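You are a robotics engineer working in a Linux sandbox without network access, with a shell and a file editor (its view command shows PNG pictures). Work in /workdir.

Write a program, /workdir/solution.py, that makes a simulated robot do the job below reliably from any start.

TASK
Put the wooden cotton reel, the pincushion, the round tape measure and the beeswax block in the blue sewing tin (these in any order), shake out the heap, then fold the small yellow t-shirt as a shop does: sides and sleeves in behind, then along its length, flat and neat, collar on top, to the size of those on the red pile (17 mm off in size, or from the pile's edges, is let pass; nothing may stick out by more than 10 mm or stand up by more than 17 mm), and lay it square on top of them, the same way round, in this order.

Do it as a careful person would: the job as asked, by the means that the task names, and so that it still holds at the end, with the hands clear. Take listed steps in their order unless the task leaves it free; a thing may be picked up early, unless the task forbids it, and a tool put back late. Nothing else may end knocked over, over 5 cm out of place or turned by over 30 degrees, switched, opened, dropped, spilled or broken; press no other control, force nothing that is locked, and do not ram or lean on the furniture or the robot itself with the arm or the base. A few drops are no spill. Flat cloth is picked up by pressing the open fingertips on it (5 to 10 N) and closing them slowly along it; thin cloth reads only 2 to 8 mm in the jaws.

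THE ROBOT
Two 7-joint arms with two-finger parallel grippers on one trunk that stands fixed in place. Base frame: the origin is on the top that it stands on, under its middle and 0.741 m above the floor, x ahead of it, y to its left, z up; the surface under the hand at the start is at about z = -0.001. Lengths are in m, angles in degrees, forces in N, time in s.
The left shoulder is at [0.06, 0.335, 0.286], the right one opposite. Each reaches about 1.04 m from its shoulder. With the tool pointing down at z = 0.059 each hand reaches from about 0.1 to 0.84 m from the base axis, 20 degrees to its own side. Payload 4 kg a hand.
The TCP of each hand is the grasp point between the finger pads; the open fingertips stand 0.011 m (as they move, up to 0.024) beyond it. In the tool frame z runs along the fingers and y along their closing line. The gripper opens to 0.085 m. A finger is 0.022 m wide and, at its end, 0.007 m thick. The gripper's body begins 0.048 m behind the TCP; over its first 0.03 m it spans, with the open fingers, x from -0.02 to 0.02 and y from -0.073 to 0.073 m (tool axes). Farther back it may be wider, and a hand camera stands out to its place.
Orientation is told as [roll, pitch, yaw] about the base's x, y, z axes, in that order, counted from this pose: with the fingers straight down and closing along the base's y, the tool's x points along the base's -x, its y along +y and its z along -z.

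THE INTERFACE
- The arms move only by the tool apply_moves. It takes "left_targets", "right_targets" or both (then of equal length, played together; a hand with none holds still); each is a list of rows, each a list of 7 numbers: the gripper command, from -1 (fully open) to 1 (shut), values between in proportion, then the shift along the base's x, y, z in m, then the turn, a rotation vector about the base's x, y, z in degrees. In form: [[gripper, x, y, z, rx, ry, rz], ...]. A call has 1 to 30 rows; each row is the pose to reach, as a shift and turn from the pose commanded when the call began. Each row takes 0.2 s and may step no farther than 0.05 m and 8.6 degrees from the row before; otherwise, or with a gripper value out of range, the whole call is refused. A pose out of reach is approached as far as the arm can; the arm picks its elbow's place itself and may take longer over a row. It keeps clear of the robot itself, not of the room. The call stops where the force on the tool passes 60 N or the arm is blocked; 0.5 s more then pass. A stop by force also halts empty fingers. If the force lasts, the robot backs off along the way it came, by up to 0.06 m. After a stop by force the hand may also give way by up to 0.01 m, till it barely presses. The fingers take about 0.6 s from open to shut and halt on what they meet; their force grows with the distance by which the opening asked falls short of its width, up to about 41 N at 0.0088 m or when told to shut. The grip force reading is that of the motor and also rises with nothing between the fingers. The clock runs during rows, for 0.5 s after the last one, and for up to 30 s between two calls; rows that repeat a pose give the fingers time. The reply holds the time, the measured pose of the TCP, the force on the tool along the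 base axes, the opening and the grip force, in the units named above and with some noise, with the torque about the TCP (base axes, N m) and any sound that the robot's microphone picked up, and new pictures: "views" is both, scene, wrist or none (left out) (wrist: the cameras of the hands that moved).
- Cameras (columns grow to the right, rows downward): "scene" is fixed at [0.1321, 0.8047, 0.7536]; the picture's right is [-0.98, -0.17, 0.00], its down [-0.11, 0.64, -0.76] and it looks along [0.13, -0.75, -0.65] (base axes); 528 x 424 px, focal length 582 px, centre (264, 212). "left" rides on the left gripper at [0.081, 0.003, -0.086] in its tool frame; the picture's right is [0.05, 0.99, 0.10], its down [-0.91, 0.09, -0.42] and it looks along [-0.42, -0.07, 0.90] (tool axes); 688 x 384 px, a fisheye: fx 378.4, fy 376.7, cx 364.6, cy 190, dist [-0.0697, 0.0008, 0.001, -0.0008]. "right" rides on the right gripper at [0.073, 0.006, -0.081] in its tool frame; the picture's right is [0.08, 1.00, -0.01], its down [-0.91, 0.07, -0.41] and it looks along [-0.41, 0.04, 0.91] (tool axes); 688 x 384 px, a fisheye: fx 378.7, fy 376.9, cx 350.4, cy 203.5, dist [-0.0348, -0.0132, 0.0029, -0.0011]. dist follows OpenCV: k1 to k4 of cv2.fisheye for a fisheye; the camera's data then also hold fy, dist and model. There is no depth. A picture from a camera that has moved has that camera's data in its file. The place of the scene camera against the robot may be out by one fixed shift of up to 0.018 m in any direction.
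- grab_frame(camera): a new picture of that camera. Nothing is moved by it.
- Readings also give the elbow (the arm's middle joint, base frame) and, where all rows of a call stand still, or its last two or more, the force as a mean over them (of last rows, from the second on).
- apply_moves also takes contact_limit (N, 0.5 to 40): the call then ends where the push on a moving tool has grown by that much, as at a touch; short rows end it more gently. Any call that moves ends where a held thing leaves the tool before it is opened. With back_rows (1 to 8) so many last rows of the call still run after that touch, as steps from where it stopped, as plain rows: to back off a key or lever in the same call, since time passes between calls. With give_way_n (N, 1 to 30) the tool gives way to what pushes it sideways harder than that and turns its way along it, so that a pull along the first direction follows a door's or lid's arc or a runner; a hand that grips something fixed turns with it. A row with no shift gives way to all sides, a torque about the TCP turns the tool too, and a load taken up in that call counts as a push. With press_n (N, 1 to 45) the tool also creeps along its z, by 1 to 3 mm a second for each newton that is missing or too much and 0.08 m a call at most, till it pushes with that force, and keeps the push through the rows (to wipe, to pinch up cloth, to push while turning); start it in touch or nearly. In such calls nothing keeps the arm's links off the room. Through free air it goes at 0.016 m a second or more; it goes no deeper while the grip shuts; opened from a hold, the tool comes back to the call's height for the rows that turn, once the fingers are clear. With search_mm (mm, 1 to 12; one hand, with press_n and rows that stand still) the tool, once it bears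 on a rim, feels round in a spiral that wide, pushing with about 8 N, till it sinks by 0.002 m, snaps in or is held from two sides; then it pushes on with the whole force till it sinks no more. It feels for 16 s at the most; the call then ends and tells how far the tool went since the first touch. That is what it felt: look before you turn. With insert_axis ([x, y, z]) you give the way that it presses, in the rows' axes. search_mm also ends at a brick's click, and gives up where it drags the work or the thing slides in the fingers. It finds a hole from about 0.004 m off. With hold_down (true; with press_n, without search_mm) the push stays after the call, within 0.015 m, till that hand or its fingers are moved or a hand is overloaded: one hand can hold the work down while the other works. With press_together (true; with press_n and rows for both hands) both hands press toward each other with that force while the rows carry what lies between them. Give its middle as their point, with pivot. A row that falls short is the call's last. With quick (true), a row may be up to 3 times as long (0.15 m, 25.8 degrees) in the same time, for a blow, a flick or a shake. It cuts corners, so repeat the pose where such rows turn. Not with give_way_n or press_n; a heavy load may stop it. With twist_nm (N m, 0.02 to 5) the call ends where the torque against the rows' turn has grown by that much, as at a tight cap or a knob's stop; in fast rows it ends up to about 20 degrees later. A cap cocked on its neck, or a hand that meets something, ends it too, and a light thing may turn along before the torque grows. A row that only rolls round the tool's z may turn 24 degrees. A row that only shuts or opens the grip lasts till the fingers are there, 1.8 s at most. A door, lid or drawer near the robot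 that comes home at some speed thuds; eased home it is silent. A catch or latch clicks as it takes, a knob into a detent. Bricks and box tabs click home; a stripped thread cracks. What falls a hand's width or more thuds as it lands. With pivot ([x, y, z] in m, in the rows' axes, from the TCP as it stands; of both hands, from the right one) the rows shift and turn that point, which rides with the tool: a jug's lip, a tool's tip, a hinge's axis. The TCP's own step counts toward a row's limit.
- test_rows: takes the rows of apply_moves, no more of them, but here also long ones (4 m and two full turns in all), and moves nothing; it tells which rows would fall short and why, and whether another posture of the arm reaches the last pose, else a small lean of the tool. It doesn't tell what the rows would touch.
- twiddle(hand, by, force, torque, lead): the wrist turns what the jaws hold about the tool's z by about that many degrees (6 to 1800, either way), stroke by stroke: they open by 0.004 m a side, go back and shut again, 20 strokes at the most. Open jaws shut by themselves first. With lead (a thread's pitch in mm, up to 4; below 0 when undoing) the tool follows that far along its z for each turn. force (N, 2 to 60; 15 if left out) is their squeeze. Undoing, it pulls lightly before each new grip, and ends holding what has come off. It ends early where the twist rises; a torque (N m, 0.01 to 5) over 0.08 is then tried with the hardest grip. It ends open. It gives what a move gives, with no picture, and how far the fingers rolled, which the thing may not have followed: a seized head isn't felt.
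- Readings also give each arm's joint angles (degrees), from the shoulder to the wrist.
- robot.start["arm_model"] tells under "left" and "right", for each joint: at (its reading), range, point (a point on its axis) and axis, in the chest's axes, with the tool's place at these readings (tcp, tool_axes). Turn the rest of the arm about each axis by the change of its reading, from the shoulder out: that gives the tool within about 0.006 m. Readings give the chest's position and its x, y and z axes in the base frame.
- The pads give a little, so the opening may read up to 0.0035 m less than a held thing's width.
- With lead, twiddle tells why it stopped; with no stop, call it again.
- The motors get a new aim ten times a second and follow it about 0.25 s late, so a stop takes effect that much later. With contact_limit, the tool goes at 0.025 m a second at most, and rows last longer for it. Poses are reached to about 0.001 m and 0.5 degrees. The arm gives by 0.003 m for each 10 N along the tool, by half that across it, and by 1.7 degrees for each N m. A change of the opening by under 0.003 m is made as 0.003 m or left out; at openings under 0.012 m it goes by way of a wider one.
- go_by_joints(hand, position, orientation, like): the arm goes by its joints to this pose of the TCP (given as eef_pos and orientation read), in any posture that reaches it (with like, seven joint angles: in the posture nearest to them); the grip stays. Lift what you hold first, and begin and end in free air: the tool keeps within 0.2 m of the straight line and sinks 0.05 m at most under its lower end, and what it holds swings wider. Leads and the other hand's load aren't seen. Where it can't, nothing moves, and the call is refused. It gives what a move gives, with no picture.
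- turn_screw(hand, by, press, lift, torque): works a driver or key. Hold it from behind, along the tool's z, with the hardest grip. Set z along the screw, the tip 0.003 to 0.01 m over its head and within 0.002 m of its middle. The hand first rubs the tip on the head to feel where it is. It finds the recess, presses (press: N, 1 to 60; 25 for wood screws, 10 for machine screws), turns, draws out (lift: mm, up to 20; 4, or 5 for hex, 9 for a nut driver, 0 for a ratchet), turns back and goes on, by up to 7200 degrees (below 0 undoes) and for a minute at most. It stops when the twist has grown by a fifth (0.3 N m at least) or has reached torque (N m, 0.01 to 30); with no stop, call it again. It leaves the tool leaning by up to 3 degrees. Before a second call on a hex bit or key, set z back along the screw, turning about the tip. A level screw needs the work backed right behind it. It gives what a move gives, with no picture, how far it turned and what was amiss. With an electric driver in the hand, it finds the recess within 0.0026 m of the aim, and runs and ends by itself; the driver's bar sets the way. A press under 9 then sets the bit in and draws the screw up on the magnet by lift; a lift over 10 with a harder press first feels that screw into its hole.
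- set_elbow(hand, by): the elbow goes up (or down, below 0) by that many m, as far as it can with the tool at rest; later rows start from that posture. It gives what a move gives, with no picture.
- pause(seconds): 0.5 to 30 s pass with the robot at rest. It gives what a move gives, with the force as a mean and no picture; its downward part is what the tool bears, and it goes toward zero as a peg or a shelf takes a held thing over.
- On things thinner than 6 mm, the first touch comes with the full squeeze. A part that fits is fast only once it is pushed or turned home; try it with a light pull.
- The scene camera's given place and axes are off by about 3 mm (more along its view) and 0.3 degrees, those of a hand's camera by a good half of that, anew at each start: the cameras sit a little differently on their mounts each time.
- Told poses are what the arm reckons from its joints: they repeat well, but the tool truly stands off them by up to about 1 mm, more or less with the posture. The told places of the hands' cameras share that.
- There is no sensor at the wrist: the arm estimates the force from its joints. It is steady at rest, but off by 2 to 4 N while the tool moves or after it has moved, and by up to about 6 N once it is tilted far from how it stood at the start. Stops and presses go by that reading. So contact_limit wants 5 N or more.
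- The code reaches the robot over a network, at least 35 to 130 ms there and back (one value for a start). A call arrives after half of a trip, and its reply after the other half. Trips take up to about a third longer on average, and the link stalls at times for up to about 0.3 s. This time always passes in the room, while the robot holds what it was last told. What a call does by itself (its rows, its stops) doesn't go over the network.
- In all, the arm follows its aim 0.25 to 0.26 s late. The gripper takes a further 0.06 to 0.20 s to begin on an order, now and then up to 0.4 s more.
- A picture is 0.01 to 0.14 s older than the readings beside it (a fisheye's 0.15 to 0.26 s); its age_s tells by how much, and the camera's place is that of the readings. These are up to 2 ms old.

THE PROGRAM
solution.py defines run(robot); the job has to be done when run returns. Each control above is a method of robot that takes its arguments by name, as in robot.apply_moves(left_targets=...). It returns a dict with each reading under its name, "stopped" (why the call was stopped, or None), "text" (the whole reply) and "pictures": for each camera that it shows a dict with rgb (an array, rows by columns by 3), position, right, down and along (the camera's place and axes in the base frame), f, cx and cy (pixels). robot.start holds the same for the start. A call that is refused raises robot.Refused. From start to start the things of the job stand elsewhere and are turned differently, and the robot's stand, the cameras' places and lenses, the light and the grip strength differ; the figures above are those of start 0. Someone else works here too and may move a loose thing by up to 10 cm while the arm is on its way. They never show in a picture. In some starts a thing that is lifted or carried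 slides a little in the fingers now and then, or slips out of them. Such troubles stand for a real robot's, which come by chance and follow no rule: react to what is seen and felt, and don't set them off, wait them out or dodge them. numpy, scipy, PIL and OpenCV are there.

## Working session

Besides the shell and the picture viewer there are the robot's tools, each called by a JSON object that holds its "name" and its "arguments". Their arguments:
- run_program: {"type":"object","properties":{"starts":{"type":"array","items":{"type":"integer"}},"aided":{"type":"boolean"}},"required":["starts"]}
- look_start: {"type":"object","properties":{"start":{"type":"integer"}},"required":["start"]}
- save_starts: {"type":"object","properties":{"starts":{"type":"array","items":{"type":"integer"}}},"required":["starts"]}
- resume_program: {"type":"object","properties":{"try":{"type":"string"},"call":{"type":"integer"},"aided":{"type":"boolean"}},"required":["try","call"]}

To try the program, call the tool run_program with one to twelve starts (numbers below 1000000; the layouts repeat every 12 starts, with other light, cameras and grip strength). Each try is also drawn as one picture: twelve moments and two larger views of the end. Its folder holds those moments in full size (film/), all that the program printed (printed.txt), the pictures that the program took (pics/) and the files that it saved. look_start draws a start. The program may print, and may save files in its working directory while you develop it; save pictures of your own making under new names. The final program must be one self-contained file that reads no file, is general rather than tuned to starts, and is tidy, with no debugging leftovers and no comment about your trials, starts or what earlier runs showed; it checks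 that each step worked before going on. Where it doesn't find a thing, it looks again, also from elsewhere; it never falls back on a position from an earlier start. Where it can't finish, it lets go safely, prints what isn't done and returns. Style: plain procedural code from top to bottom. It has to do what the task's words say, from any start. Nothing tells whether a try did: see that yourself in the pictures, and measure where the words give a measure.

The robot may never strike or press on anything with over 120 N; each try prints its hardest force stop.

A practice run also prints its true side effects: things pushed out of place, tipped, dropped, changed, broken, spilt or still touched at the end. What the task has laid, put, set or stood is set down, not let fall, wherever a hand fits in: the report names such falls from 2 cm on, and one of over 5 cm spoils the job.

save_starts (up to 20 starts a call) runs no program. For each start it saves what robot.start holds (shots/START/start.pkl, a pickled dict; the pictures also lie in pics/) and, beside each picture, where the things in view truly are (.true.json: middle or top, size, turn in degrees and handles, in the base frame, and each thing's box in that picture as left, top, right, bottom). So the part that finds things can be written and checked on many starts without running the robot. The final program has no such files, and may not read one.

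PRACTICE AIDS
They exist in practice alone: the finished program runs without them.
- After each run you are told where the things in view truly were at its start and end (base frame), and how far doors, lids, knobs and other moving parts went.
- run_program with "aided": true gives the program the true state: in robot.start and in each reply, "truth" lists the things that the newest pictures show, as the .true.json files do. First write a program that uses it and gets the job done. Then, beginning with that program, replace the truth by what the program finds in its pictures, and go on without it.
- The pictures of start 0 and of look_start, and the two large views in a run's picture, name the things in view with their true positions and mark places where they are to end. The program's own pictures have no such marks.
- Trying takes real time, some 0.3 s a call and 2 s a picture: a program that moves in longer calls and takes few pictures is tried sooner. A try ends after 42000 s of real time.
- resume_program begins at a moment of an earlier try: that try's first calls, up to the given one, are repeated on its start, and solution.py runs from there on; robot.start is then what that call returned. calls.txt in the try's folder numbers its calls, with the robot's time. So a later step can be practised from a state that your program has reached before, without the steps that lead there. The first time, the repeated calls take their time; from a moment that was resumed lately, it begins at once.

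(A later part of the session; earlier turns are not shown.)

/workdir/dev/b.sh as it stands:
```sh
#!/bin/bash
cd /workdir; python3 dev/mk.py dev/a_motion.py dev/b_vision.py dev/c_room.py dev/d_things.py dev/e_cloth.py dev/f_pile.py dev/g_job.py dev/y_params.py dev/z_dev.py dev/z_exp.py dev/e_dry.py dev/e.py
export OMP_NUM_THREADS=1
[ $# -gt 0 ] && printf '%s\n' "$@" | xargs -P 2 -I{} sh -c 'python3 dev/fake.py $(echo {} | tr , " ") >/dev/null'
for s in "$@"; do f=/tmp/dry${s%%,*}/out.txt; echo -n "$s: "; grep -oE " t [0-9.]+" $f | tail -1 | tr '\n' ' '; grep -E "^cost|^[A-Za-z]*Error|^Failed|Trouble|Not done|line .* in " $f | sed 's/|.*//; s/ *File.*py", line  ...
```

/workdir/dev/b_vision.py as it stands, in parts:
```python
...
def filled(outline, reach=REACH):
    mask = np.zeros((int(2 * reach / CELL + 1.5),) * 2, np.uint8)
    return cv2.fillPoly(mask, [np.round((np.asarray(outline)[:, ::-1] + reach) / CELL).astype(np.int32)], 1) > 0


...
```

```bash
cd /workdir; cat dev/e_cloth.py
```

```text
# ---------------------------------------------------------------- handling cloth

SIDE = {'left': 1, 'right': -1}
WIDTH, LENGTH = 0.17, 0.219         # between the creases of the sides, and from the shoulders to the last crease
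DIAGONAL = 0.455                    # from a held sleeve to the held far corner of the hem

# The shirt's outline on the folding place: laid down by a sleeve and the far corner of the hem, and lying open.
ACROSS = np.array([(-124, 262), (-146, 184), (-110, 160), (-130, -236), (-112, -252), (-54, -184), (76, -100), (96, -142),
                   (172, -130), (180, -26), (154, 102), (86, 190), (-20, 240)]) / 1000
OPEN = np.array([(-200, -160), (45, -162), (35, -200), (110, -245), (175, -175), (222, -55), (222, 55), (175, 175),
                 (110, 245), (35, 200), (45, 162), (-200, 160)]) / 1000
STRIP = np.clip(OPEN, [-1, -WIDTH / 2], [1, WIDTH / 2])


def cloth_map(pictures, frame, height):
    """Where the pictures show yellow cloth round a frame, and where they show the table at all."""
    yellow, known = from_above(pictures, yellowness, frame, REACH, height)
    yellow = cv2.morphologyEx(yellow * (free_room(out_of(frame, grid(REACH, CELL)), but='pile') > 0), cv2.MORPH_OPEN, disc(3))
    return (yellow > np.clip(0.48 * yellow.max(), 0.15, 0.22)).astype(np.uint8), known


def see_cloth(frame, points, height=0.004, heights=(0.42, 0.52, 0.6), rounds=3, steep=1):
    """The outline of the yellow cloth in a frame, from pictures of these points and of where it goes on beyond them."""
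    pictures = []
    for _ in range(rounds):
        pictures += view(points, heights, enough=0.95, steep=steep)
        st['pictures'], (st['cloth'], known) = pictures, cloth_map(pictures, frame, height)
        outline = outline_of(st['cloth'])
        if outline is None or area(outline) < 0.002:
            outline, points = None, patch(frame, (-0.3, -0.3), (0.3, 0.3))
            continue
        unseen = ~known & (cv2.dilate(filled(outline).astype(np.uint8), disc(3)) > 0)
        if unseen.sum() < 25:
            break
        points = out_of(frame, grid(REACH, CELL)[~known & (cv2.dilate(unseen.astype(np.uint8), disc(15)) > 0)][::20], height)
    if outline is None:
        raise Failed('the yellow shirt is not to be seen')
    return outline


def print_shows(outline):
    """Whether the newest map shows the shirt's print, which is on its front."""
    inner = cv2.erode(filled(outline).astype(np.uint8), disc(15))
    return (inner > st['cloth']).sum() * CELL ** 2 > 0.0006


def walk(outline, index, distance):
    """The place on an outline that lies this far on from one of its points, and the way out there."""
    smooth = ndimage.gaussian_filter1d(np.roll(outline, -index, 0), 3, axis=0, mode='wrap')
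    run = np.cumsum(length(np.diff(smooth, axis=0, prepend=smooth[:1])))
    k = np.abs(run - distance % run[-1]).argmin()
    along = unit(smooth[(k + 10) % len(smooth)] - smooth[k - 10])
    return smooth[k], np.array([along[1], -along[0]])


def footing(place, out, cloth, inner=0.0, outer=0.04):
    """The nearest place on the cloth from which the fingers, so far in and out of it, stand on one level."""
    shifts = lattice((-0.036, -0.036), (0.036, 0.036), 19)
    under = placed(np.insert(place[:2] + shifts, 2, out, axis=1), lattice((-inner - 0.011, -0.015), (outer + 0.011, 0.015)))
    steps = sum(np.ptp(np.sign(beside(st[name], size, under)), axis=1) for name, size in (('board', BOARD), ('pile', PILE)))
    depths = np.array([cv2.pointPolygonTest(cloth[:, :2].astype(np.float32), point, True) for point in place[:2] + shifts])
    return place + np.r_[shifts[(length(shifts) + 0.1 * steps + (depths < np.clip(depths[len(depths) // 2], 0.011, 0.016))).argmin()], 0]


def plan_pinch(spots, then={}, gap=0.04, sweep=1.0):
    """A plan to pinch up cloth at spots (place, bearing of the outer finger) and go on by the waypoints `then`.

    With a sweep of 1 the inner finger stays at the place while the outer one comes to it.
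    """
    paths, shifts = {}, {}
    for hand, (place, out) in spots.items():
        shifts[hand], axes = sweep * gap / 2 * heading(out), tool(out + 90)
        middle = place + shifts[hand]
        middle[2] += level(patch(np.r_[middle[:2], out], (-gap / 2 - 0.008, -0.012), (gap / 2 + 0.008, 0.012)))
        paths[hand] = [(middle + up * UP, axes, slack) for up, slack in ((0.13, 46), (0.05, -35), (0, -35))] + then.get(hand, [])
    return dict(plan_either_way(paths, gap), shifts=shifts)


def pinch(best):
    """Pinch as planned, a little farther in where the jaws stay empty, and give the waypoints that are to follow."""
    begin(best)
    empty, middle = best['path'], np.mean([path[2][0] for path in best['path'].values()], 0)
    for deeper in (0, 0.4, 0.8):
        inward = {hand: deeper * (0.025 * unit(middle - path[2][0]) - best['shifts'][hand]) for hand, path in empty.items()}
        move({hand: [(path[1][0] + inward[hand], path[1][1], best['gap'])] for hand, path in empty.items()})
        move({hand: [(path[2][0] + inward[hand] + 0.008 * UP, path[2][1])] for hand, path in empty.items()}, contact_limit=12)
        parts = np.r_[np.zeros(5), np.linspace(0, 1, 7)]
        rows = {hand + '_targets': [[grip_value(best['gap'] * (1 - part)), *(-part * best['shifts'][hand]), 0, 0, 0] for part in parts]
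                for hand in empty}
        command('apply_moves', **rows, press_n=8)
        st['gap'].update(dict.fromkeys(empty, 0.0))
        empty = {hand: path for hand, path in empty.items() if jaw(hand) < 0.0008}
        expect(all(jaw(hand) < 0.017 for hand in best['path']), 'the fingers hold more than cloth')
        if not empty:
            return {hand: path[3:] for hand, path in best['path'].items()}
        move({hand: [(pose(hand)[0] + 0.012 * UP,), (None, None, 0.025)] for hand in empty})
    raise Failed('the fingers find no cloth')


def kept(moved):
    if not moved:
        raise Failed('the cloth left a hand')


def release():
    """Lower whatever the hands hold, from high up toward the folding place, open them and go clear."""
    hands = [hand for hand in HANDS if holds(hand)]
    heights = {hand: pose(hand)[0][2] - st['table_z'] - level(pose(hand)[0]) for hand in hands}
    if max(heights.values(), default=0) > 0.05:
        lows = {hand: pose(hand)[0] + 0.5 * (heights[hand] > 0.2) * (at(st.get('place', st['tin'])) - pose(hand)[0]) for hand in hands}
        with contextlib.suppress(Failed):
            carry({hand: [(at(low, level(low) + 0.05), upright(hand), 86)] for hand, low in lows.items()})
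    if hands:
        with contextlib.suppress(Failed):
            move({hand: [(None, None, 0.035)] for hand in hands})
            carry({hand: [(pose(hand)[0] + 0.12 * UP, upright(hand), 46)] for hand in hands})


def abreast(frame, width, stations, axes):
    """Waypoints for both hands side by side over a frame: (forward, height, lean allowed) each."""
    def over(spot, height):
        return at(spot, max(height, level(patch(spot, (-0.03, -0.02), (0.03, 0.02))) + 0.006))

    return {hand: [(over(shifted(frame, x, SIDE[hand] * width / 2), height), axes[hand], slack) for x, height, slack in stations]
            for hand in HANDS}


def shake():
    swing = 0.035 * heading(st['place'][2])
    paths = {hand: [(pose(hand)[0] + f * swing, upright(hand), 60) for f in (1, 1, -1, -1, 1, 1, 0)] for hand in HANDS}
    kept(carry(paths, pace=0.1, rest=3, quick=True))


def plan_tip(hand, frame, outline, tip, deep, closings, then=((0.0, 0.37, 60), (0.17, 0.29, 60), (-0.11, 0.04, 46))):
    """A plan to pinch the cloth a little way in from a tip of its outline, with the closing line turned from it by one of some angles."""
    inward = unit(outline[length(outline - tip) < 0.05].mean(0) - tip)
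    place, cloth, gap = out_of(frame, tip + deep * inward), out_of(frame, outline), 0.02 + deep
    return cheapest((plan_pinch({hand: (footing(place, closing, cloth, gap / 2, gap / 2), closing)},
                                abreast(st['across'], DIAGONAL, then, dict.fromkeys(HANDS, tool(closing + 90))), gap, sweep=0)
                     for closing in frame[2] + bearing(inward) + np.array(closings)), BARRED)


def far_corner(frame, outline, way):
    """The corner of an outline that lies farthest toward a bearing."""
    along, across = into(np.r_[outline.mean(0), way - frame[2]], outline).T
    return outline[(along + 0.35 * np.abs(across)).argmax()]


def sleeve_tip(outline):
    """The likely tip of a sleeve of a tangled shirt: a sharp corner next to a deep notch, both rather on its far side."""
    hull = cv2.convexHull(outline.astype(np.float32))
    notch = outline[([cv2.pointPolygonTest(hull, point, True) for point in outline] + 0.2 * outline[:, 0]).argmax()]
    blunt = cv2.GaussianBlur(filled(outline).astype(float), (0, 0), 0.02 / CELL)[tuple(np.round((outline.T + REACH) / CELL).astype(int))]
    return outline[(blunt + ((length(outline - notch) - 0.1) / 0.16) ** 2 - outline[:, 0]).argmin()]


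def take_tip(frame, outline, tip):
    """Take a tip of the cloth with the left hand; where that is out of its reach, the right hand draws it nearer first."""
    deep, closings = 0.035 if level(out_of(frame, outline)) == PILE[2] else 0.018, (0, 45, -45, 90)
    best = plan_tip('left', frame, outline, tip, deep, closings)
    if best['cost'] >= BARRED:
        pinch(plan_tip('right', frame, outline, tip, deep, closings, then=()))
        frame, (start, _), axes = shifted(st['place'], 0.15, 0.2), pose('right'), upright('right')
        carry({'right': [(start + 0.08 * UP, axes, 60), (at(frame, 0.06), axes, 60)]})
        release()
        outline = see_cloth(frame, patch(frame, (-0.12, -0.12), (0.12, 0.12)), 0.01, rounds=1)
        best = plan_tip('left', frame, outline, far_corner(frame, outline, bearing(at(frame) - start)), 0.018, closings)
    pinch(best)


def trail(height):
    """Let the shirt hang from the left hand and lay it down till the hand is this high; give a frame along its tail."""
    place, axes = st['place'], upright('left')
    path = [(pose('left')[0] + 0.1 * UP, axes, 46), (out_of(place, (-0.07, -0.1), 0.57), axes, 86),
            (out_of(place, (-0.08, -0.12), 0.52), axes, 86), (out_of(place, (0.06, 0.24), height), axes, 60)]
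    make_way('right', arm_balls('left', plan({'left': path}, True)['q']['left']).reshape(-1, 4))
    kept(carry({'left': path[:2]}, rest=2))
    kept(carry({'left': path[2:]}))
    return shifted(np.r_[path[3][0][:2], bearing(path[2][0] - path[3][0])], 0.3)


def take_tail():
    """Take the lowest tip of the hanging shirt with the right hand; a shirt that hangs too short is laid down instead."""
    frame, cells = trail(0.24), grid(REACH, CELL)
    cloth, _ = cloth_map(view(patch(frame, (-0.06, -0.13), (0.14, 0.13)), (0.33, 0.42), enough=0.95), frame, 0.004)
    cloth *= length(cells) < 0.25
    if cloth[length(cells) < 0.16].sum() * CELL ** 2 < 0.0005:
        st['loose'] = trail(0.05)[2]
        raise Failed('the shirt hangs in a bundle')
    pieces = cloth * filled(outline_of(cv2.dilate(cloth, disc(20))))
    tip = cells.reshape(-1, 2)[(pieces * (length(cells - [-0.3, 0]) - 0.35 * cells[..., 1])).argmax()]
    outline = outline_of(pieces * (length(cells - tip) < 0.09))
    pinch(plan_tip('right', frame, outline, tip, 0.03, (90, 55, 125, 20)))


def lay_across():
    """Stretch the shirt between the hands, shake it out, lay it down and give its outline."""
    axes = {hand: upright(hand) for hand in HANDS}
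    raised = abreast(st['across'], DIAGONAL, [(0.0, 0.37, 60)], axes)
    kept(carry({hand: [(pose(hand)[0] + 0.06 * UP, axes[hand], 46)] + raised[hand] for hand in HANDS}))
    shake()
    carry(abreast(st['across'], DIAGONAL - 0.01, [(0.17, 0.31, 60), (0.17, 0.27, 60), (-0.11, 0.02, 35)], axes))
    release()
    return see_cloth(st['across'], patch(st['across'], (-0.1, -0.2), (0.2, 0.2)), 0.008, rounds=2)


def plan_shoulders(outline):
    """A plan to take the shoulders of a shirt that lies across, let it hang and lay it open."""
    place, spots = st['across'], {}
    cuff = (into(best_fit(outline, ACROSS, 24), outline) @ [0.8, -0.6]).argmax()
    for hand in HANDS:
        point, out = walk(outline, cuff, 0.286 + SIDE[hand] * 0.196)
        ways = [(footing(out_of(place, point - 0.028 * out), way, out_of(place, outline)), way)
                for way in place[2] + bearing(out) + np.array([0, 25, -25, 45, -45])]
        spots[hand] = cheapest((dict(plan_pinch({hand: way}), way=way) for way in ways), 15)['way']
    stations = [(0.03, 0.15, 60), (-0.1, 0.42, 60), *[(-0.23, 0.41, 60)] * 3, (-0.22, 0.36, 60), (-0.12, 0.3, 60), (0.15, 0.06, 46), (0.165, 0.008, 35)]
    return plan_pinch(spots, abreast(st['place'], 0.344, stations, dict.fromkeys(HANDS, tool(place[2] + 90))))


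def edge(outline, xs, side):
    """How far an outline reaches to one side at these places along it."""
    level = np.abs(outline[:, 0] - np.asarray(xs)[..., None]) < 1.5 * CELL
    return side * np.where(level, side * outline[:, 1], -1).max(-1)


def lined_up(frame, outline):
    """A frame along the shirt's middle with its origin half a shirt from the hem, and the outline in it."""
    for _ in range(3):
        hem = np.median(edge(outline[:, ::-1], np.linspace(-0.06, 0.06, 7), -1))
        xs = hem + np.linspace(0.06, 0.18, 7)
        slope, offset = np.polyfit(xs, (edge(outline, xs, 1) + edge(outline, xs, -1)) / 2, 1)
        shift = np.array([hem + 0.2, offset + slope * (hem + 0.2), np.degrees(np.arctan(slope))])
        frame, outline = shifted(frame, *shift), into(shift, outline)
    return frame, outline


def arc(start, reach, skew, out, end, lean, aside):
    """Waypoints that turn held cloth over a line `reach` inward of it, leave it `end` above the surface and go clear."""
    line, path = start - reach * heading(out), []
    end += level(patch(np.r_[line[:2], out], (-reach - 0.03, -0.02), (-reach + 0.03, 0.02)))
    for angle in range(30, 181, 30):
        part = angle / 180
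        across, up, _ = [reach - 0.004 * part, reach, 0] * heading(angle)
        path.append((line + across * heading(out) + (0.003 + 0.85 * up + end * part) * UP + min(1, 2 * part) * aside,
                     tool(out + 90 + skew, lean * max(0, 1.5 * part - 0.5), out), 46))
    away = path[-1][0] - 0.03 * heading(out)
    return path + [(away + up * UP, *path[-1][1:]) for up in (0.02, 0.1)]


def plan_fold(cloth, grips, out, end, gap, lean, stretch=0.0):
    """A plan to pinch cloth at two grips (place, distance from the fold, skew of the jaws) and fold it over."""
    places = [footing(place, out + skew, cloth, outer=gap) for place, _, skew in grips]
    grips = [(place, reach + (place - wanted) @ heading(out), skew) for place, (wanted, reach, skew) in zip(places, grips)]
    middle = (grips[0][0] + grips[1][0]) / 2
    order = sorted((HANDS, HANDS[::-1]), key=lambda hands: sum(length(grip[0] - shoulder(hand)) ** 2 for hand, grip in zip(hands, grips)))
    plans = (plan_pinch({hand: (place, out + skew) for hand, (place, _, skew) in zip(hands, grips)},
                        {hand: arc(*grip, out, end, lean, stretch * unit(grip[0] - middle)) for hand, grip in zip(hands, grips)}, gap)
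             for hands in order)
    return cheapest(map(dearer, plans, (0, lack(length(places[0] - places[1]), 0.25, 0.01))), 20)


def plan_side(frame, outline, side, line):
    """A plan to fold a side in by its hem and its sleeve."""
    sleeve = np.arange(0.03, 0.14, 0.004)
    cuff = sleeve[(ndimage.uniform_filter1d(side * edge(outline, sleeve, side), 7) + 0.15 * sleeve).argmax()]
    hem = np.median(edge(outline[:, ::-1], side * np.linspace(0.1, 0.13, 5), -1))

    def grip(x, deep, more, skew=0):
        y = edge(outline, max(x, hem + 0.035), side) - side * deep
        return out_of(frame, (x, y)), side * (y - line) + more, side * skew

    return cheapest((plan_fold(out_of(frame, outline), [grip(hem + 0.04 - skew / 4000, 0.024, 0.003, skew), grip(cuff, deep, 0.005)], frame[2] + 90 * side, 0.012, 0.04, 30)
                     for skew, deep in ((0, 0.024), (35, 0.024), (0, 0.045), (55, 0.024), (80, 0.024), (35, 0.06))), 60)


def plan_length(frame, outline):
    """A plan to fold the collar end over the hem end by the shoulders."""
    xs = np.r_[-0.17:-0.08:0.02, 0.08:0.17:0.02]
    slope, offset = np.polyfit(xs, (edge(outline, xs, 1) + edge(outline, xs, -1)) / 2, 1)
    shift = np.array([0, offset, np.degrees(np.arctan(slope))])
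    frame, outline, ys = shifted(frame, *shift), into(shift, outline), np.array([-0.068, 0.068])
    xs, line = edge(outline[:, ::-1], ys, 1), outline[:, 0].max() - LENGTH
    return cheapest((plan_fold(out_of(frame, outline), [(out_of(frame, (x, y), 0.003), x - line, skew) for x, y, skew in zip(xs - deep, ys, skews)],
                               frame[2], 0.015, gap, 10, 0.007)
                     for skews in ((0, 0), (0, 35), (-35, 0)) for deep, gap in ((0.04, 0.05), (0.035, 0.036))), 60)


def lead_cloth(best):
    """Pinch cloth, lead it as planned and take the last two steps with open fingers."""
    then = pinch(best)
    kept(follow({hand: path[:-2] for hand, path in then.items()}, 0.03))
    move({hand: [(None, None, 0.025)] for hand in then})
    follow({hand: path[-2:] for hand, path in then.items()}, 0.02)


def stroke(frame, start, end, height, gap=0.025, closings=(90, 0, 45, 135), rise=0.0):
    """Set the open fingertips down at a spot in a frame and lead them to another, if a hand gets there."""
    stations = [(start, 0.12, 46), (start, 0.05, -35), (start, 0, -35), *[(end, rise, -35)] * 3, (end, 0.05, -35), (end, 0.12, 46)]
    paths = [[(out_of(frame, spot, height + up), tool(frame[2] + closing + 90), slack) for spot, up, slack in stations] for closing in closings]
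    best = cheapest((plan_either_way({hand: path}, gap) for path in paths for hand in HANDS), 30)
    with contextlib.suppress(Failed):
        begin(best)
        move({hand: [(*waypoint, gap) for waypoint in path[1:]] for hand, path in best['path'].items()}, 0.025)


def packet_of(frame, outline):
    """The frame of a folded shirt (x toward the collar, as about in the given frame) and the outline in it."""
    for _ in range(3):
        middle = (outline.min(0) + outline.max(0)) / 2
        xs, ys = middle[0] + np.linspace(-0.085, 0.05, 12), middle[1] + np.linspace(-0.07, 0.07, 12)
        left, right, fold = edge(outline, xs, 1), edge(outline, xs, -1), edge(outline[:, ::-1], ys, -1)
        slope = (np.polyfit(xs, left, 1)[0] + np.polyfit(xs, right, 1)[0] - np.polyfit(ys, fold, 1)[0]) / 3
        shift = np.array([(np.median(fold) + outline[:, 0].max()) / 2, np.median(left + right) / 2, np.degrees(np.arctan(slope))])
        frame, outline = shifted(frame, *shift), into(shift, outline)
    return frame, outline
```

```bash
cd /workdir; cat dev/g_job.py; cat dev/fake.py
```

```text
# ---------------------------------------------------------------- the job

def best_frame(frames, costs, judge, good, apart):
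    """The best of some frames by their rough costs, together with what a closer look by `judge` adds."""
    tried = []
    while len(tried) < 20 and len(frames) and min(tried, default=(np.inf,))[0] > costs.min() + good + 5 * len(tried):
        frame = frames[costs.argmin()]
        tried.append((costs.min() + judge(frame), *frame))
        different = length(frames[:, :2] - frame[:2]) + 0.002 * np.abs(frames[:, 2] - frame[2]) > apart
        frames, costs = frames[different], costs[different]
    expect(tried, 'there is no room on the table')
    return np.array(min(tried)[1:])


def reach_cost(hand, places, x, y, *outs):
    """A rough cost for a hand to pinch at a spot, best with the first of these bearings, for each of many folding places."""
    leans, outs = np.radians([0, 16, -16, 25, -25, 35, -35])[:, None, None, None], np.array(outs)[:, None]
    tips = np.c_[placed(places, np.array([(x, y)]))[:, 0], np.zeros(len(places))]
    span = length(tips + (TIP + WRIST) * (np.sin(leans) * heading(places[:, 2] + outs + 90) + np.cos(leans) * UP) - shoulder(hand))
    costs = lack(span, 0.28, 0.015) + lack(-span, -0.68, 0.012) + lack(-span, -0.712, 0.001) + 6 * leans[..., 0] ** 2
    costs += np.abs(outs - outs[0]) / 3 + lack(length(tips[:, :2] - shoulder(hand)[:2]), 0.27, 0.008)
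    return costs.min((0, 1)) + lack(np.abs(beside(st['board'], BOARD, tips)), 0.048, 0.009)


def pinching_cost(places, first, second):
    """The same for both hands at two spots."""
    return np.minimum(*(reach_cost('left', places, *a) + reach_cost('right', places, *b) for a, b in ((first, second), (second, first))))


def folding_cost(place):
    st['place'], cost = place, plan_length(shifted(place, 0.012), outline_of(filled(STRIP)))['cost']
    for side in (-1, 1):
        cost += plan_side(place, outline_of(filled(OPEN)), side, side * WIDTH / 2)['cost'] if cost < BARRED else BARRED
    return cost


def opening_cost(across):
    st['across'] = across
    return plan_shoulders(outline_of(filled(ACROSS)))['cost']


def choose_place():
    """Choose where to fold, with room for the open shirt and its edges in reach, and where to lay it across first."""
    places = np.array([shifted(st['table'], along, out, yaw - 90) for along in np.arange(0.25, TABLE[0] - 0.25, 0.015)
                       for out in np.arange(0.25, 0.5, 0.015) for yaw in range(-40, 41, 10)])
    places = places[free_room(placed(places, RIM - [0.13, 0]), but='pile').min(1) > 0]
    room = free_room(placed(places, outline_of(filled(OPEN))[::20])).min(1)
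    places, room = places[room > 0], room[room > 0]
    costs = lack(room, 0.035, 0.006) + lack(free_room(placed(places, OPEN[[3, 5, 6, 8]])), 0.085, 0.012).sum(1)
    costs += (places[:, 2] / 20) ** 2 + ((places[:, 2] + 90 - st['table'][2]) / 15) ** 2
    costs += pinching_cost(places, (0.2, 0.07, 0, 35), (0.2, -0.07, 0, -35))
    for side in (-1, 1):
        costs += pinching_cost(places, (-0.16, 0.16 * side, 90 * side, 125 * side, 170 * side), (0.11, 0.24 * side, 90 * side))
    st['place'] = best_frame(places, costs, folding_cost, 40, 0.03)
    shifts = lattice((-0.08, -0.06), (0.08, 0.06), 13)
    places = np.array([shifted(st['place'], *shift) for shift in shifts])
    costs = lack(free_room(placed(places, ACROSS)).min(1), 0.06, 0.008) + (length(shifts) / 0.03) ** 2
    st['across'] = best_frame(places, costs + pinching_cost(places, (-0.058, 0.235, 82, 57), (0.17, -0.008, 12, -13)), opening_cost, 30, 0.025)


def see_heap():
    """Search the table for the yellow shirt, and give a frame at it and its outline."""
    for frame in [st['place'], st['pile']] + [shifted(st['table'], along, 0.4) for along in (0.35, 1.1)]:
        with contextlib.suppress(Failed):
            outline = see_cloth(frame, patch(frame, (-0.3, -0.15), (0, 0.15)), 0.01)
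            middle = shifted(frame, *outline.mean(0))
            if level(middle) < PILE[2] and np.abs(outline).max() < REACH - 0.01:
                return frame, outline
            return middle, see_cloth(middle, patch(middle, (-0.15, -0.15), (0.15, 0.15)), level(middle) + 0.01)
    raise Failed('the yellow shirt is not to be seen')


def parking_cost(goal):
    """What it costs to take the tin to a place and back, and to fold while it stands there."""
    cost = 2 * plan_tin(st['tin'], goal)['cost'] + 2 * plan_tin(goal, st['tin'])['cost']
    if cost < BARRED:
        st['boxes']['tin'] = (goal, (*TIN[:2], TIN_FULL))
        cost += folding_cost(st['place'])
        del st['boxes']['tin']
    return cost


def parking_place(heap):
    """A place for the tin that is out of the way of the folding and of the way from there to the pile."""
    home = st['tin']
    goals = np.array([np.r_[shifted(st['table'], along, out)[:2], home[2] + wrap(st['table'][2] + yaw - home[2], 180)]
                      for along in np.arange(0.1, TABLE[0], 0.025) for out in np.arange(0.09, TABLE[1], 0.025) for yaw in (0, 45, 90, 135)])
    goals = goals[free_room(placed(goals, footprint(TIN))).min(1) > 0.008]
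    steps = np.linspace(home, goals, 18)
    walls = placed(steps, np.array([(TIN[0] / 2, 0), (-TIN[0] / 2, 0)]))
    astray = np.linspace(walls[0], walls[-1], len(walls)) - walls
    swept = (placed(steps, footprint(TIN))[:, :, None] + astray[:, :, :, None])[1:]
    room = np.minimum(free_room(swept), beside(*heap, swept)).min((0, 2, 3))
    frames = best_landing(shifted(st['place'], -0.13, 0, 180))['frames']
    busy = [(st['place'], (0.47, 0.52)), (st['board'], BOARD)] + [(frame, PILE) for frame in frames[::2]]
    clear = np.min([beside(*box, swept[-1, :, 0]).min(1) for box in busy], 0)
    costs = lack(room, 0.02, 0.003) + lack(clear, 0.07, 0.012) + 5 * length(goals[:, :2] - home[:2]) + np.abs(goals[:, 2] - home[2]) / 60
    spans = np.array([length(walls - shoulder(hand)[:2]) for hand in HANDS])
    costs += (lack(spans, 0.25, 0.01) + lack(-spans, -0.66, 0.005) + lack(into(st['table'], walls).min(-1), 0.1, 0.01)).max(1).min((0, 2))
    return best_frame(goals, costs, parking_cost, 30 + folding_cost(st['place']), 0.1)


def spread(frame, outline, tip):
    """Pick the shirt up by a tip, shake it out and lay it open, face down; give its frame and outline."""
    st['loose'] = frame[2] + bearing(tip - outline.mean(0)) + 100
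    take_tip(frame, outline, tip)
    st['loose'] = st['place'][2]
    take_tail()
    outline = lay_across()
    plain, mirrored = likeness(outline, ACROSS), likeness(outline, ACROSS * [1, -1])
    st['loose'] = st['place'][2] - 80 if mirrored > max(plain, 0.73) and print_shows(outline) else None
    expect(plain > 0.86, 'the shirt is still tangled')
    expect(not print_shows(outline), 'the shirt lies face up')
    follow(pinch(plan_shoulders(outline)))
    release()
    outline = see_cloth(st['place'], patch(st['place'], (-0.21, -0.22), (0.22, 0.22)))
    st['loose'] = st['place'][2] + (-90 if print_shows(outline) else 90)
    expect(not print_shows(outline), 'the shirt lies face up')
    frame, outline = lined_up(st['place'], outline)
    expect(overlap(outline, OPEN) > 0.88, 'the shirt does not lie open')
    return frame, outline


def fold(frame, outline):
    """Fold the open shirt's sides in and its collar end over, and brush that out; give the folded shirt's frame."""
    xs, line = np.linspace(-0.17, 0.13, 13), -WIDTH / 2
    for side in (-1, 1):
        lead_cloth(plan_side(frame, outline, side, line))
        outline = see_cloth(frame, patch(frame, (-0.21, -0.11), (0.23, 0.17 - 0.06 * side)), 0.01)
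        expect(np.abs(edge(outline, xs, side) - line).max() < 0.033, 'a side is not folded in straight')
        line = np.median(edge(outline, xs, side)) + WIDTH
    lead_cloth(plan_length(frame, outline))
    packet, _ = see_packet(shifted(frame, -0.13, 0, 180))
    for height in (0.02, 0.014):
        stroke(packet, (0.015, 0), (0.125, 0), height + level(out_of(packet, (0.06, 0))), 0.06, (90, 55, 125), rise=0.008)
        packet, outline = see_packet(packet)
        if np.ptp(outline[:, 0]) > 0.21:
            break
    _, shift = bulge(outline)
    st['loose'] = packet[2] + bearing(-shift)
    expect(abs(shift[1]) < 0.025, 'a sleeve sticks out')
    return packet


def make_room():
    """Choose where to fold and carry the tin out of the way."""
    see_pile()
    st.setdefault('home', st['pile'].copy())
    st.setdefault('tin home', st['tin'])
    choose_place()
    frame, outline = see_heap()
    move_tin(parking_place((shifted(frame, *(outline.min(0) + outline.max(0)) / 2), np.ptp(outline, axis=0))))


def put_shirt_away():
    """Shake out, fold and lay the shirt.

    After a mishap it is taken by its far corner on the side st['loose'], or by a sleeve if that is None.
    """
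    frame, outline = see_heap()
    if 'loose' not in st:
        tip = outline[(length(outline - outline.mean(0)) - 0.2 * length(outline - into(frame, st['board']))).argmax()]
    elif st['loose'] is None:
        tip = sleeve_tip(outline)
    else:
        tip = far_corner(frame, outline, st['loose'])
    lay_on_pile(fold(*spread(frame, outline, tip)))


def put_pile_back():
    if 'home' in st and pile_miss(st['home']) > 0.04:
        push_pile(st['home'], see_pile if st['left undone'] else see_stack)
        expect(pile_miss(st['home']) < 0.045, 'it does not get there')


def put_tin_back():
    if 'tin home' in st:
        move_tin(st['tin home'])
        fill_tin()


def attempt(what, step, times):
    """Try a step up to so many times, letting go after each mishap; False if it is left undone."""
    for _ in range(times):
        try:
            step()
            return True
        except Failed as trouble:
            print('Trouble with %s: %s' % (what, trouble))
            release()
    st['left undone'].append(what)
    return False


def run(robot):
    st.clear()
    st.update({'robot': robot, 'now': robot.start, 'boxes': {}, 'table_z': -0.004, 'left undone': []})
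    st['gap'] = {hand: jaw(hand) for hand in HANDS}
    read_arms(robot.start)
    read_cameras(robot.start)
    steps = [('finding the things', survey, 3), ('filling the tin', fill_tin, 3), ('making room to fold', make_room, 3),
             ('folding the shirt onto the pile', put_shirt_away, 30)]
    while steps and attempt(*steps.pop(0)):
        pass
    st['left undone'] += [what for what, _, _ in steps]
    attempt('putting the pile back', put_pile_back, 2)
    attempt('putting the tin back', put_tin_back, 3)
    print('Not done: ' + '; '.join(st['left undone']) if st['left undone'] else 'Done.')
"""kinematic dry run: fake.py start [run folder with shots.pkl for the truth]"""
import sys,pickle,os,json,numpy as np
from scipy.spatial.transform import Rotation
G={'DRY':True}
exec(compile(open('/workdir/solution.py').read(),'/workdir/solution.py','exec'),G)
class Robot:
    class Refused(Exception): pass
    def __init__(s,n,reading=None,truth=None):
        s.start=pickle.load(open(f'/workdir/shots/{n}/start.pkl','rb'))
        if reading: s.start.update(reading)
        s.r=dict(s.start); s.truth=truth or json.load(open(f'/workdir/shots/{n}/pics/000_scene.true.json'))['things']
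    def out(s,h,q,dt=0):
        p,R,_,_=G['kinematics'](h,q); p=p-G['TIP']*R[:,2]; s.r=dict(s.r); s.r.update({h+'_eef_pos':p.round(4).tolist(),h+'_orientation':Rotation.from_matrix(R@G['tool'](180).T).as_euler('xyz',degrees=True).tolist(),h+'_joint angles':list(q),'text':'','t':round(s.r['t']+dt,1)}); return s.r
    def go_by_joints(s,hand,position,orientation,like): return s.out(hand,np.array(like),4)
    def apply_moves(s,**kw):
        for h in G['HANDS']:
            if h+'_targets' in kw:
                q=np.array(s.r[h+'_joint angles']); p,R,_,_=G['kinematics'](h,q); p=p-G['TIP']*R[:,2]; n=len(kw[h+'_targets']); assert n<=30
                last=np.zeros(7); k=3 if kw.get('quick') else 1
                for row in kw[h+'_targets']:
                    assert np.linalg.norm(np.array(row[1:4])-last[1:4])<=0.05*k; last=np.array(row)
                    A=Rotation.from_rotvec(row[4:],degrees=True).as_matrix()@R; q=G['settle'](h,q,p+row[1:4]+G['TIP']*A[:,2],A)[0]
                s.out(h,q); s.r[h+'_finger_gap']=round(max(0.003,(1-row[0])/2*0.085),4)
        s.r['t']=round(s.r['t']+0.2*n+0.7,1)
        return s.r
    def pause(s,seconds): return s.r
    def grab_frame(s,camera): return dict(pictures=s.start['pictures'],truth=s.truth)
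if __name__=='__main__':
    reading=truth=None
    if len(sys.argv)>2:
        sh=pickle.load(open(f'/workdir/runs/{sys.argv[2]}/shots.pkl','rb'))[int(sys.argv[3])]; reading,truth=sh['reading'],sh['truth']
    D='/tmp/dry'+sys.argv[1]; os.makedirs(D,exist_ok=True); os.chdir(D); open('out.txt','w').close()
    G['DRY']=True
    G['run'](Robot(int(sys.argv[1]),reading,truth)); print(open('out.txt').read().splitlines()[-2][:150])
```

```bash
cd /workdir; cat >> dev/e_dry.py <<'EOF'
    def cloth_map(pictures, frame, height): return filled(np.array([[-50, 50], [-50, -50], [60, 0]]) / 1000).astype(np.uint8), None
EOF
sed -i 's/CELL \*\* 2 < 0.0005:/CELL ** 2 < 0.0025:/' dev/e_cloth.py; grep -n "0.0025" dev/e_cloth.py; (dev/b.sh 0 1 2 3 4 5 6 7 8 9 10 11 > /tmp/dry_all.txt 2>&1 &) ; cat dev/c_room.py dev/d_things.py
```

```text
189:    if cloth[length(cells) < 0.16].sum() * CELL ** 2 < 0.0025:


# ---------------------------------------------------------------- finding things

BOARD = (0.29, 0.19, 0.011)         # sizes: length, width, height
TIN, TIN_FLOOR, TIN_FULL = (0.17, 0.14, 0.035), 0.004, 0.046
PILE = (0.22, 0.182, 0.042)
BASKET = (0.3, 0.23, 0.085)
SIZES = {'pincushion': (0.048, 0.048, 0.04), 'tape measure': (0.05, 0.05, 0.018),
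         'reel': (0.032, 0.032, 0.042), 'beeswax': (0.045, 0.028, 0.02)}

# How each thing looks from above: length, width, corner radius and height of its outline, and its colour.
LOOKS = {'board': (0.285, 0.185, 0, 0.011, not_table),
         'tin': (0.167, 0.137, 0.012, 0.033, blueness), 'pile': (0.206, 0.178, 0.012, 0.038, redness),
         'basket': (0.296, 0.226, 0.025, 0.075, not_table), 'pincushion': (0.048, 0.048, 0.024, 0.024, greenness),
         'tape measure': (0.05, 0.05, 0.025, 0.018, whiteness), 'reel': (0.032, 0.032, 0.016, 0.042, creaminess),
         'beeswax': (0.045, 0.028, 0.002, 0.02, creaminess)}
SURE, LIKELY = 0.72, 0.55           # the least score of a match that is believed, and of one for a thing that has tipped over


def level(points):
    """The height of the highest surface under some places: the table's, the board's or the pile's."""
    return max(size[2] * float(np.min(beside(st[name], size, points)) < 0) for name, size in (('board', BOARD), ('pile', PILE)))


def free_room(points, but=None):
    """How far places on the table lie from its edges, the robot's feet and what stands on it."""
    along, out = np.moveaxis(into(st['table'], points), -1, 0)
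    gaps = [along, out, TABLE[0] - along, TABLE[1] - out, length(points[..., :2]) - 0.05]
    gaps += [length(points[..., :2] - shoulder(hand)[:2]) - 0.055 for hand in HANDS]
    return np.min(gaps + [beside(*box, points) for name, box in st['boxes'].items() if name != but], 0)


def edge_directions(image, faint):
    """Cosine and sine of twice the direction of the edges in a map, fading where they are faint."""
    x, y = np.gradient(image, axis=(0, 1))
    return np.dstack([(x * x - y * y).sum(2), 2 * (x * y).sum(2)]) / ((x * x + y * y).sum(2, keepdims=True) + faint ** 2)


def template(name, yaw, cell):
    long, wide, corner, _, _ = LOOKS[name]
    out = (beside(np.array([0, 0, yaw]), (long - 2 * corner, wide - 2 * corner), grid(np.hypot(long, wide) / 2 + 2 * cell, cell)) - corner) / cell
    rim, inside, round_it = np.exp(-2 * out ** 2), out < 0, (out > 0) & (out < 0.1 * wide / cell)
    return np.dstack([edge_directions(out[..., None], 0.1) * rim[..., None] / rim.sum(),
                      0.6 * inside / inside.sum() - 0.4 * round_it / round_it.sum()]).astype(np.float32)


def find(pictures, name, near, reach, base=0.0, but=()):
    """The best match for a thing within reach of a place and outside some boxes: its frame and how good it is."""
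    long, wide, corner, height, colour = LOOKS[name]
    frame, cell = np.r_[near[:2], 0], max(long / 24, 0.002)
    yaws = np.arange(0, 180, 5.0) if 2 * corner < long else np.zeros(1)
    while True:
        half = np.hypot(long, wide) / 2 + 2 * cell
        points, total, weights = out_of(frame, grid(half + reach, cell), base + height), 0, 1e-4
        for picture in pictures:
            layers = np.dstack([np.log(picture['rgb'] + 40.0), np.clip(colour(picture), 0, 1)])
            values, weight = sample(picture, cv2.GaussianBlur(layers, (0, 0), np.clip(350 * cell, 1, 5)), points)
            weight = cv2.erode(weight, disc(1))[..., None]
            total, weights = total + weight * np.dstack([edge_directions(values[..., :3], 0.03 + 6 * min(cell, 0.01)), values[..., 3]]), weights + weight
        total[beside(shifted(st['table'], TABLE[0] / 2, TABLE[1] / 2), TABLE, points) > 0.02] = 0
        for box in but:
            total[beside(*box, points) < 0] = 0
        scores = np.array([cv2.matchTemplate((total / weights).astype(np.float32), template(name, yaw, cell), cv2.TM_CCORR) for yaw in yaws])
        k, *spot = np.unravel_index(scores.argmax(), scores.shape)
        frame = np.r_[out_of(frame, (np.array(spot) - (len(scores[k]) - 1) / 2) * cell)[:2], frame[2] + yaws[k]]
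        if cell < max(0.0011, long / 160):
            return frame, scores.max()
        reach, cell = 1.5 * cell, cell / 2.6
        yaws = np.degrees(2 * cell / long) * np.arange(-4, 5) if len(yaws) > 1 else yaws


def find_table(pictures):
    """The table's frame, in the corner of the two walls, from the edges of its green top."""
    rims = [np.zeros((0, 2))]
    for picture in pictures:
        red, green, blue = colours(picture)
        top = cv2.morphologyEx(((green > 1.13 * red) & (green > 1.08 * blue) & (green > 40)).astype(np.uint8), cv2.MORPH_OPEN, disc(2))
        contours, _ = cv2.findContours(top, cv2.RETR_EXTERNAL, cv2.CHAIN_APPROX_NONE)
        rims += [on_level(picture, contour[:, 0], 0)[:, :2] for contour in contours if cv2.contourArea(contour) > 3000]
    rim = np.vstack(rims)
    if len(rim) < 300:
        raise Failed('the table is not to be seen')
    angles = np.arange(-45, 45, 0.25)
    ahead = rim @ heading(angles)[:, :2].T
    at_wall = np.abs(ahead - np.percentile(ahead, 98, axis=0)) < 0.006
    best = at_wall.sum(0).argmax()
    left = heading(angles[best] + 90)
    right_wall = min(np.percentile(rim @ left[:2], 0.5) - 0.008, shoulder('right') @ left - 0.1)
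    corner = (np.median(ahead[at_wall[:, best], best]) + 0.008) * heading(angles[best]) + right_wall * left
    st['table'] = np.r_[corner[:2], angles[best] + 90]


def find_furnishings(pictures):
    """Find the board with the tin, the pile and the baskets; False if one of them is in doubt."""
    middle = out_of(st['table'], np.array(TABLE) / 2)
    st['tin'], tin = find(pictures, 'tin', middle, 0.7, BOARD[2])
    st['board'], board = find(pictures, 'board', st['tin'], 0.15)
    st['pile'], pile = find(pictures, 'pile', middle, 0.7, but=[(st['board'], BOARD)])
    st['boxes'], scores = {'pile': (st['pile'], PILE)}, [tin, board, pile]
    for name in ('one basket', 'other basket'):
        frame, score = find(pictures, 'basket', middle, 0.7, but=[(st['board'], BOARD), *st['boxes'].values()])
        st['boxes'][name] = (frame, BASKET)
        scores.append(score)
    return min(scores) > SURE


def feel_table():
    """Find the table's height by resting the fingertips on a bare place."""
    spots = patch(st['table'], (0.2, 0.14), (1.25, 0.38))
    off_board = beside(st['board'], BOARD, spots)
    spots = spots[np.argsort(lack(np.minimum(free_room(spots), off_board), 0.07, 0.03) + off_board)[:4]]
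    best = cheapest([plan({hand: [(spot + up * UP, upright(hand), slack) for up, slack in ((0.15, 25), (0.07, 8), (0, 0))]}, True)
                     for spot in spots for hand in HANDS])
    begin(best)
    (hand, (above, _, (spot, axes))), = best['path'].items()
    move({hand: [(spot + 0.016 * UP, axes, 0.02)]})
    for _ in range(8):
        before = pose(hand)[0][2]
        command('apply_moves', **{hand + '_targets': [[grip_value(0.02), 0, 0, 0, 0, 0, 0]] * 12}, press_n=7)
        if before - pose(hand)[0][2] < 0.002:
            st['table_z'] = pose(hand)[0][2]
            mind_lamp(st['table_z'])
            return move({hand: [above]})
    raise Failed('the table is not to be felt')


def survey():
    start = st['robot'].start
    pictures = [dict(start['pictures'][hand], hidden=robot_in(start['pictures'][hand], hand)) for hand in HANDS]
    find_table(pictures)
    mind_lamp(st['table_z'] - 0.007)
    for parts in (2, 4):
        for low, high in itertools.pairwise(np.linspace(0.05, TABLE[0] - 0.05, parts + 1)):
            points = patch(st['table'], (low, 0.1), (high, 0.68), 0.04)
            pictures += view(points, heights=(0.45, 0.55, 0.62), most=2, enough=0.88)
            find_table(pictures)
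        if find_furnishings(pictures):
            return feel_table()
    raise Failed('the tin, the pile or a basket is not to be seen')


# ---------------------------------------------------------------- the tin and the small things

SLOTS = {'pincushion': (-0.031, 0.031), 'tape measure': (-0.03, -0.031), 'reel': (0.037, 0.033), 'beeswax': (0.037, -0.03)}


def in_tin(frame):
    return beside(st['tin'], TIN, frame) < -0.01


def locate(pictures, name, near, reach, but=(), least=SURE):
    """The frame of a thing that stands on the table, on the board or in the tin; None if it is not seen."""
    frame, score = find(pictures, name, near, reach, level(near), but)
    frame, score = find(pictures, name, frame, 0.012, level(frame) + (TIN_FLOOR if name != 'tin' and in_tin(frame) else 0), but)
    return frame if score > least else None


def place_tin(pictures, near, reach):
    """Note where the pictures show the tin; False if they don't."""
    frame = locate(pictures, 'tin', near, reach)
    if frame is not None:
        st['tin'] = np.r_[frame[:2], st['tin'][2] + wrap(frame[2] - st['tin'][2], 180)]
    return frame is not None


def see_tin(near):
    """Look at the tin, searching more widely if need be, and give the pictures."""
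    for reach, heights in ((0.14, (0.36, 0.42)), (0.3, (0.45, 0.55)), (0.6, (0.55, 0.62))):
        pictures = view(patch(near, (-reach, -0.8 * reach), (reach, 0.8 * reach), 0.02), heights, enough=0.9)
        if place_tin(pictures, near, reach + 0.06):
            return pictures
    raise Failed('the tin is not to be seen')


def see_things():
    """Find the board, the tin and the four small things anew."""
    pictures, st['things'] = see_tin(st['board']), {}
    frame, score = find(pictures, 'board', st['board'], 0.11)
    if score > SURE:
        st['board'] = frame
    for reach, least in ((0.24, SURE), (0.3, SURE), (0.5, SURE), (0.2, LIKELY)):
        for name in (name for name in reversed(SIZES) if name not in st['things']):
            frame = locate(pictures, name, st['board'], reach, [(frame, SIZES[other]) for other, frame in st['things'].items()], least)
            if frame is not None:
                st['things'][name] = frame
        if len(st['things']) == len(SIZES):
            return
        pictures = view(patch(st['board'], (-reach, -reach), (reach, reach), 0.02), (0.45, 0.55), most=3)
    raise Failed('not to be seen: ' + ', '.join(name for name in SIZES if name not in st['things']))


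def finger_room(name, closing, gap):
    """How near the open fingers come to the tin and to the other things."""
    fingers = out_of(np.r_[st['things'][name][:2], closing], [(x * (gap / 2 + 0.006), y) for x in (-1, 1) for y in (-0.007, 0.007)])
    gaps = [beside(st['tin'], TIN, fingers) - 0.003]
    gaps += [length(fingers[:, :2] - frame[:2]) - SIZES[other][0] / 2 for other, frame in st['things'].items() if other != name]
    return np.min(gaps) - 0.007


def plan_lift(start, end, closings, lift, lean=0):
    """A plan to go down to one place and over to another, with the closing line's bearing at each."""
    first, second = (tool(closing + 90, lean, closing + 90) for closing in closings)
    top = max(start[2], end[2]) + lift
    path = [(start + 0.145 * UP, first, 16), (start + 0.06 * UP, first, 8), (start, first, 0), (np.r_[start[:2], top], first, 0),
            (np.r_[end[:2], top], second, 0), (end, second, 0)]
    return dearer(cheapest(plan_either_way({hand: path}, st['gap'][hand]) for hand in HANDS), abs(lean))


def take_over(best, gap, least):
    """Grip, carry and set down as planned, unless the jaws hold less than `least`."""
    begin(best)
    (hand, path), = best['path'].items()
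    if move({hand: [(*path[1], gap)]}) and move({hand: [path[2]]}, contact_limit=10):
        move({hand: [(None, None, 0.0)]})
        if jaw(hand) > least and move({hand: path[3:-1]}, pace=0.02) and jaw(hand) > least:
            move({hand: path[-1:]}, contact_limit=8)
    move({hand: [(None, None, gap)]})
    carry({hand: [(pose(hand)[0] + up * UP, pose(hand)[1], slack) for up, slack in ((0.06, 8), (0.14, 25))]})


def choose_grip(name, misses):
    """The closing line's bearing and the opening that leave the fingers most room; another one after each miss."""
    yaw, (long, wide, _) = st['things'][name][2], SIZES[name]
    grips = [(yaw + 90, wide + 0.014), (yaw, long + 0.012)]
    if long == wide:
        grips = [(st['tin'][2] + angle, wide + 0.014) for angle in sorted(range(-75, 91, 15), key=abs)]
    return sorted(grips, key=lambda grip: -min(finger_room(name, *grip), 0.008))[misses % len(grips)]


def plan_into_tin(name, closing):
    frame, high = st['things'][name], SIZES[name][2]
    slots = out_of(st['tin'], np.array([(1, 1), (1, -1), (-1, 1), (-1, -1)]) * SLOTS[name], level(st['tin']) + TIN_FLOOR)
    slot = max(slots, key=lambda slot: min([0.055] + [length(slot[:2] - other[:2]) for other in st['things'].values() if in_tin(other)]))
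    above = (0.002 if high < 0.03 else 0.006) * UP
    return plan_lift(at(frame, level(frame)) + above, slot + above, (closing, closing + wrap(st['tin'][2] - closing, 180)), 0.048)


def put_in_tin(name, closing, gap):
    """Go above a thing, see whether it is still there, and carry it to a free quarter of the tin."""
    best = plan_into_tin(name, closing)
    begin(best)
    frame = locate([look(*best['path'])], name, st['things'][name], 0.012, least=LIKELY)
    if frame is not None:
        st['things'][name] = frame
        take_over(plan_into_tin(name, closing), gap, 0.01)


def fill_tin():
    tried = []
    for _ in range(16):
        see_things()
        outside = [name for name in SIZES if not in_tin(st['things'][name])]
        if not outside:
            return
        name = min(outside, key=tried.count)
        put_in_tin(name, *choose_grip(name, tried.count(name)))
        tried.append(name)
    raise Failed('not in the tin: ' + ', '.join(outside))


def plan_tin(start, goal):
    """A plan to carry the tin by one of its short walls."""
    walls = [[out_of(frame, (end * (TIN[0] / 2 + 0.001), 0), level(frame) + 0.011) for frame in (start, goal)] for end in (1, -1)]
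    return cheapest((cheapest(plan_lift(*wall, (start[2], goal[2]), 0.018, lean) for wall in walls) for lean in (0, 18, -18)), 30)


def move_tin(goal):
    st['boxes'].pop('tin', None)
    for _ in range(5):
        best = plan_tin(st['tin'], goal)
        begin(best)
        if place_tin([look(*best['path'])], st['tin'], 0.015):
            take_over(plan_tin(st['tin'], goal), 0.024, -1)
            st['tin'] = min(st['tin'], goal, key=lambda frame: length(into(frame, pose(*best['path'])[0])))
        see_tin(st['tin'])
        if length(st['tin'][:2] - goal[:2]) < 0.015 and abs(st['tin'][2] - goal[2]) < 10:
            st['boxes']['tin'] = (st['tin'], (*TIN[:2], level(st['tin']) + TIN_FULL))
            return
    raise Failed('the tin does not get to its place')
```

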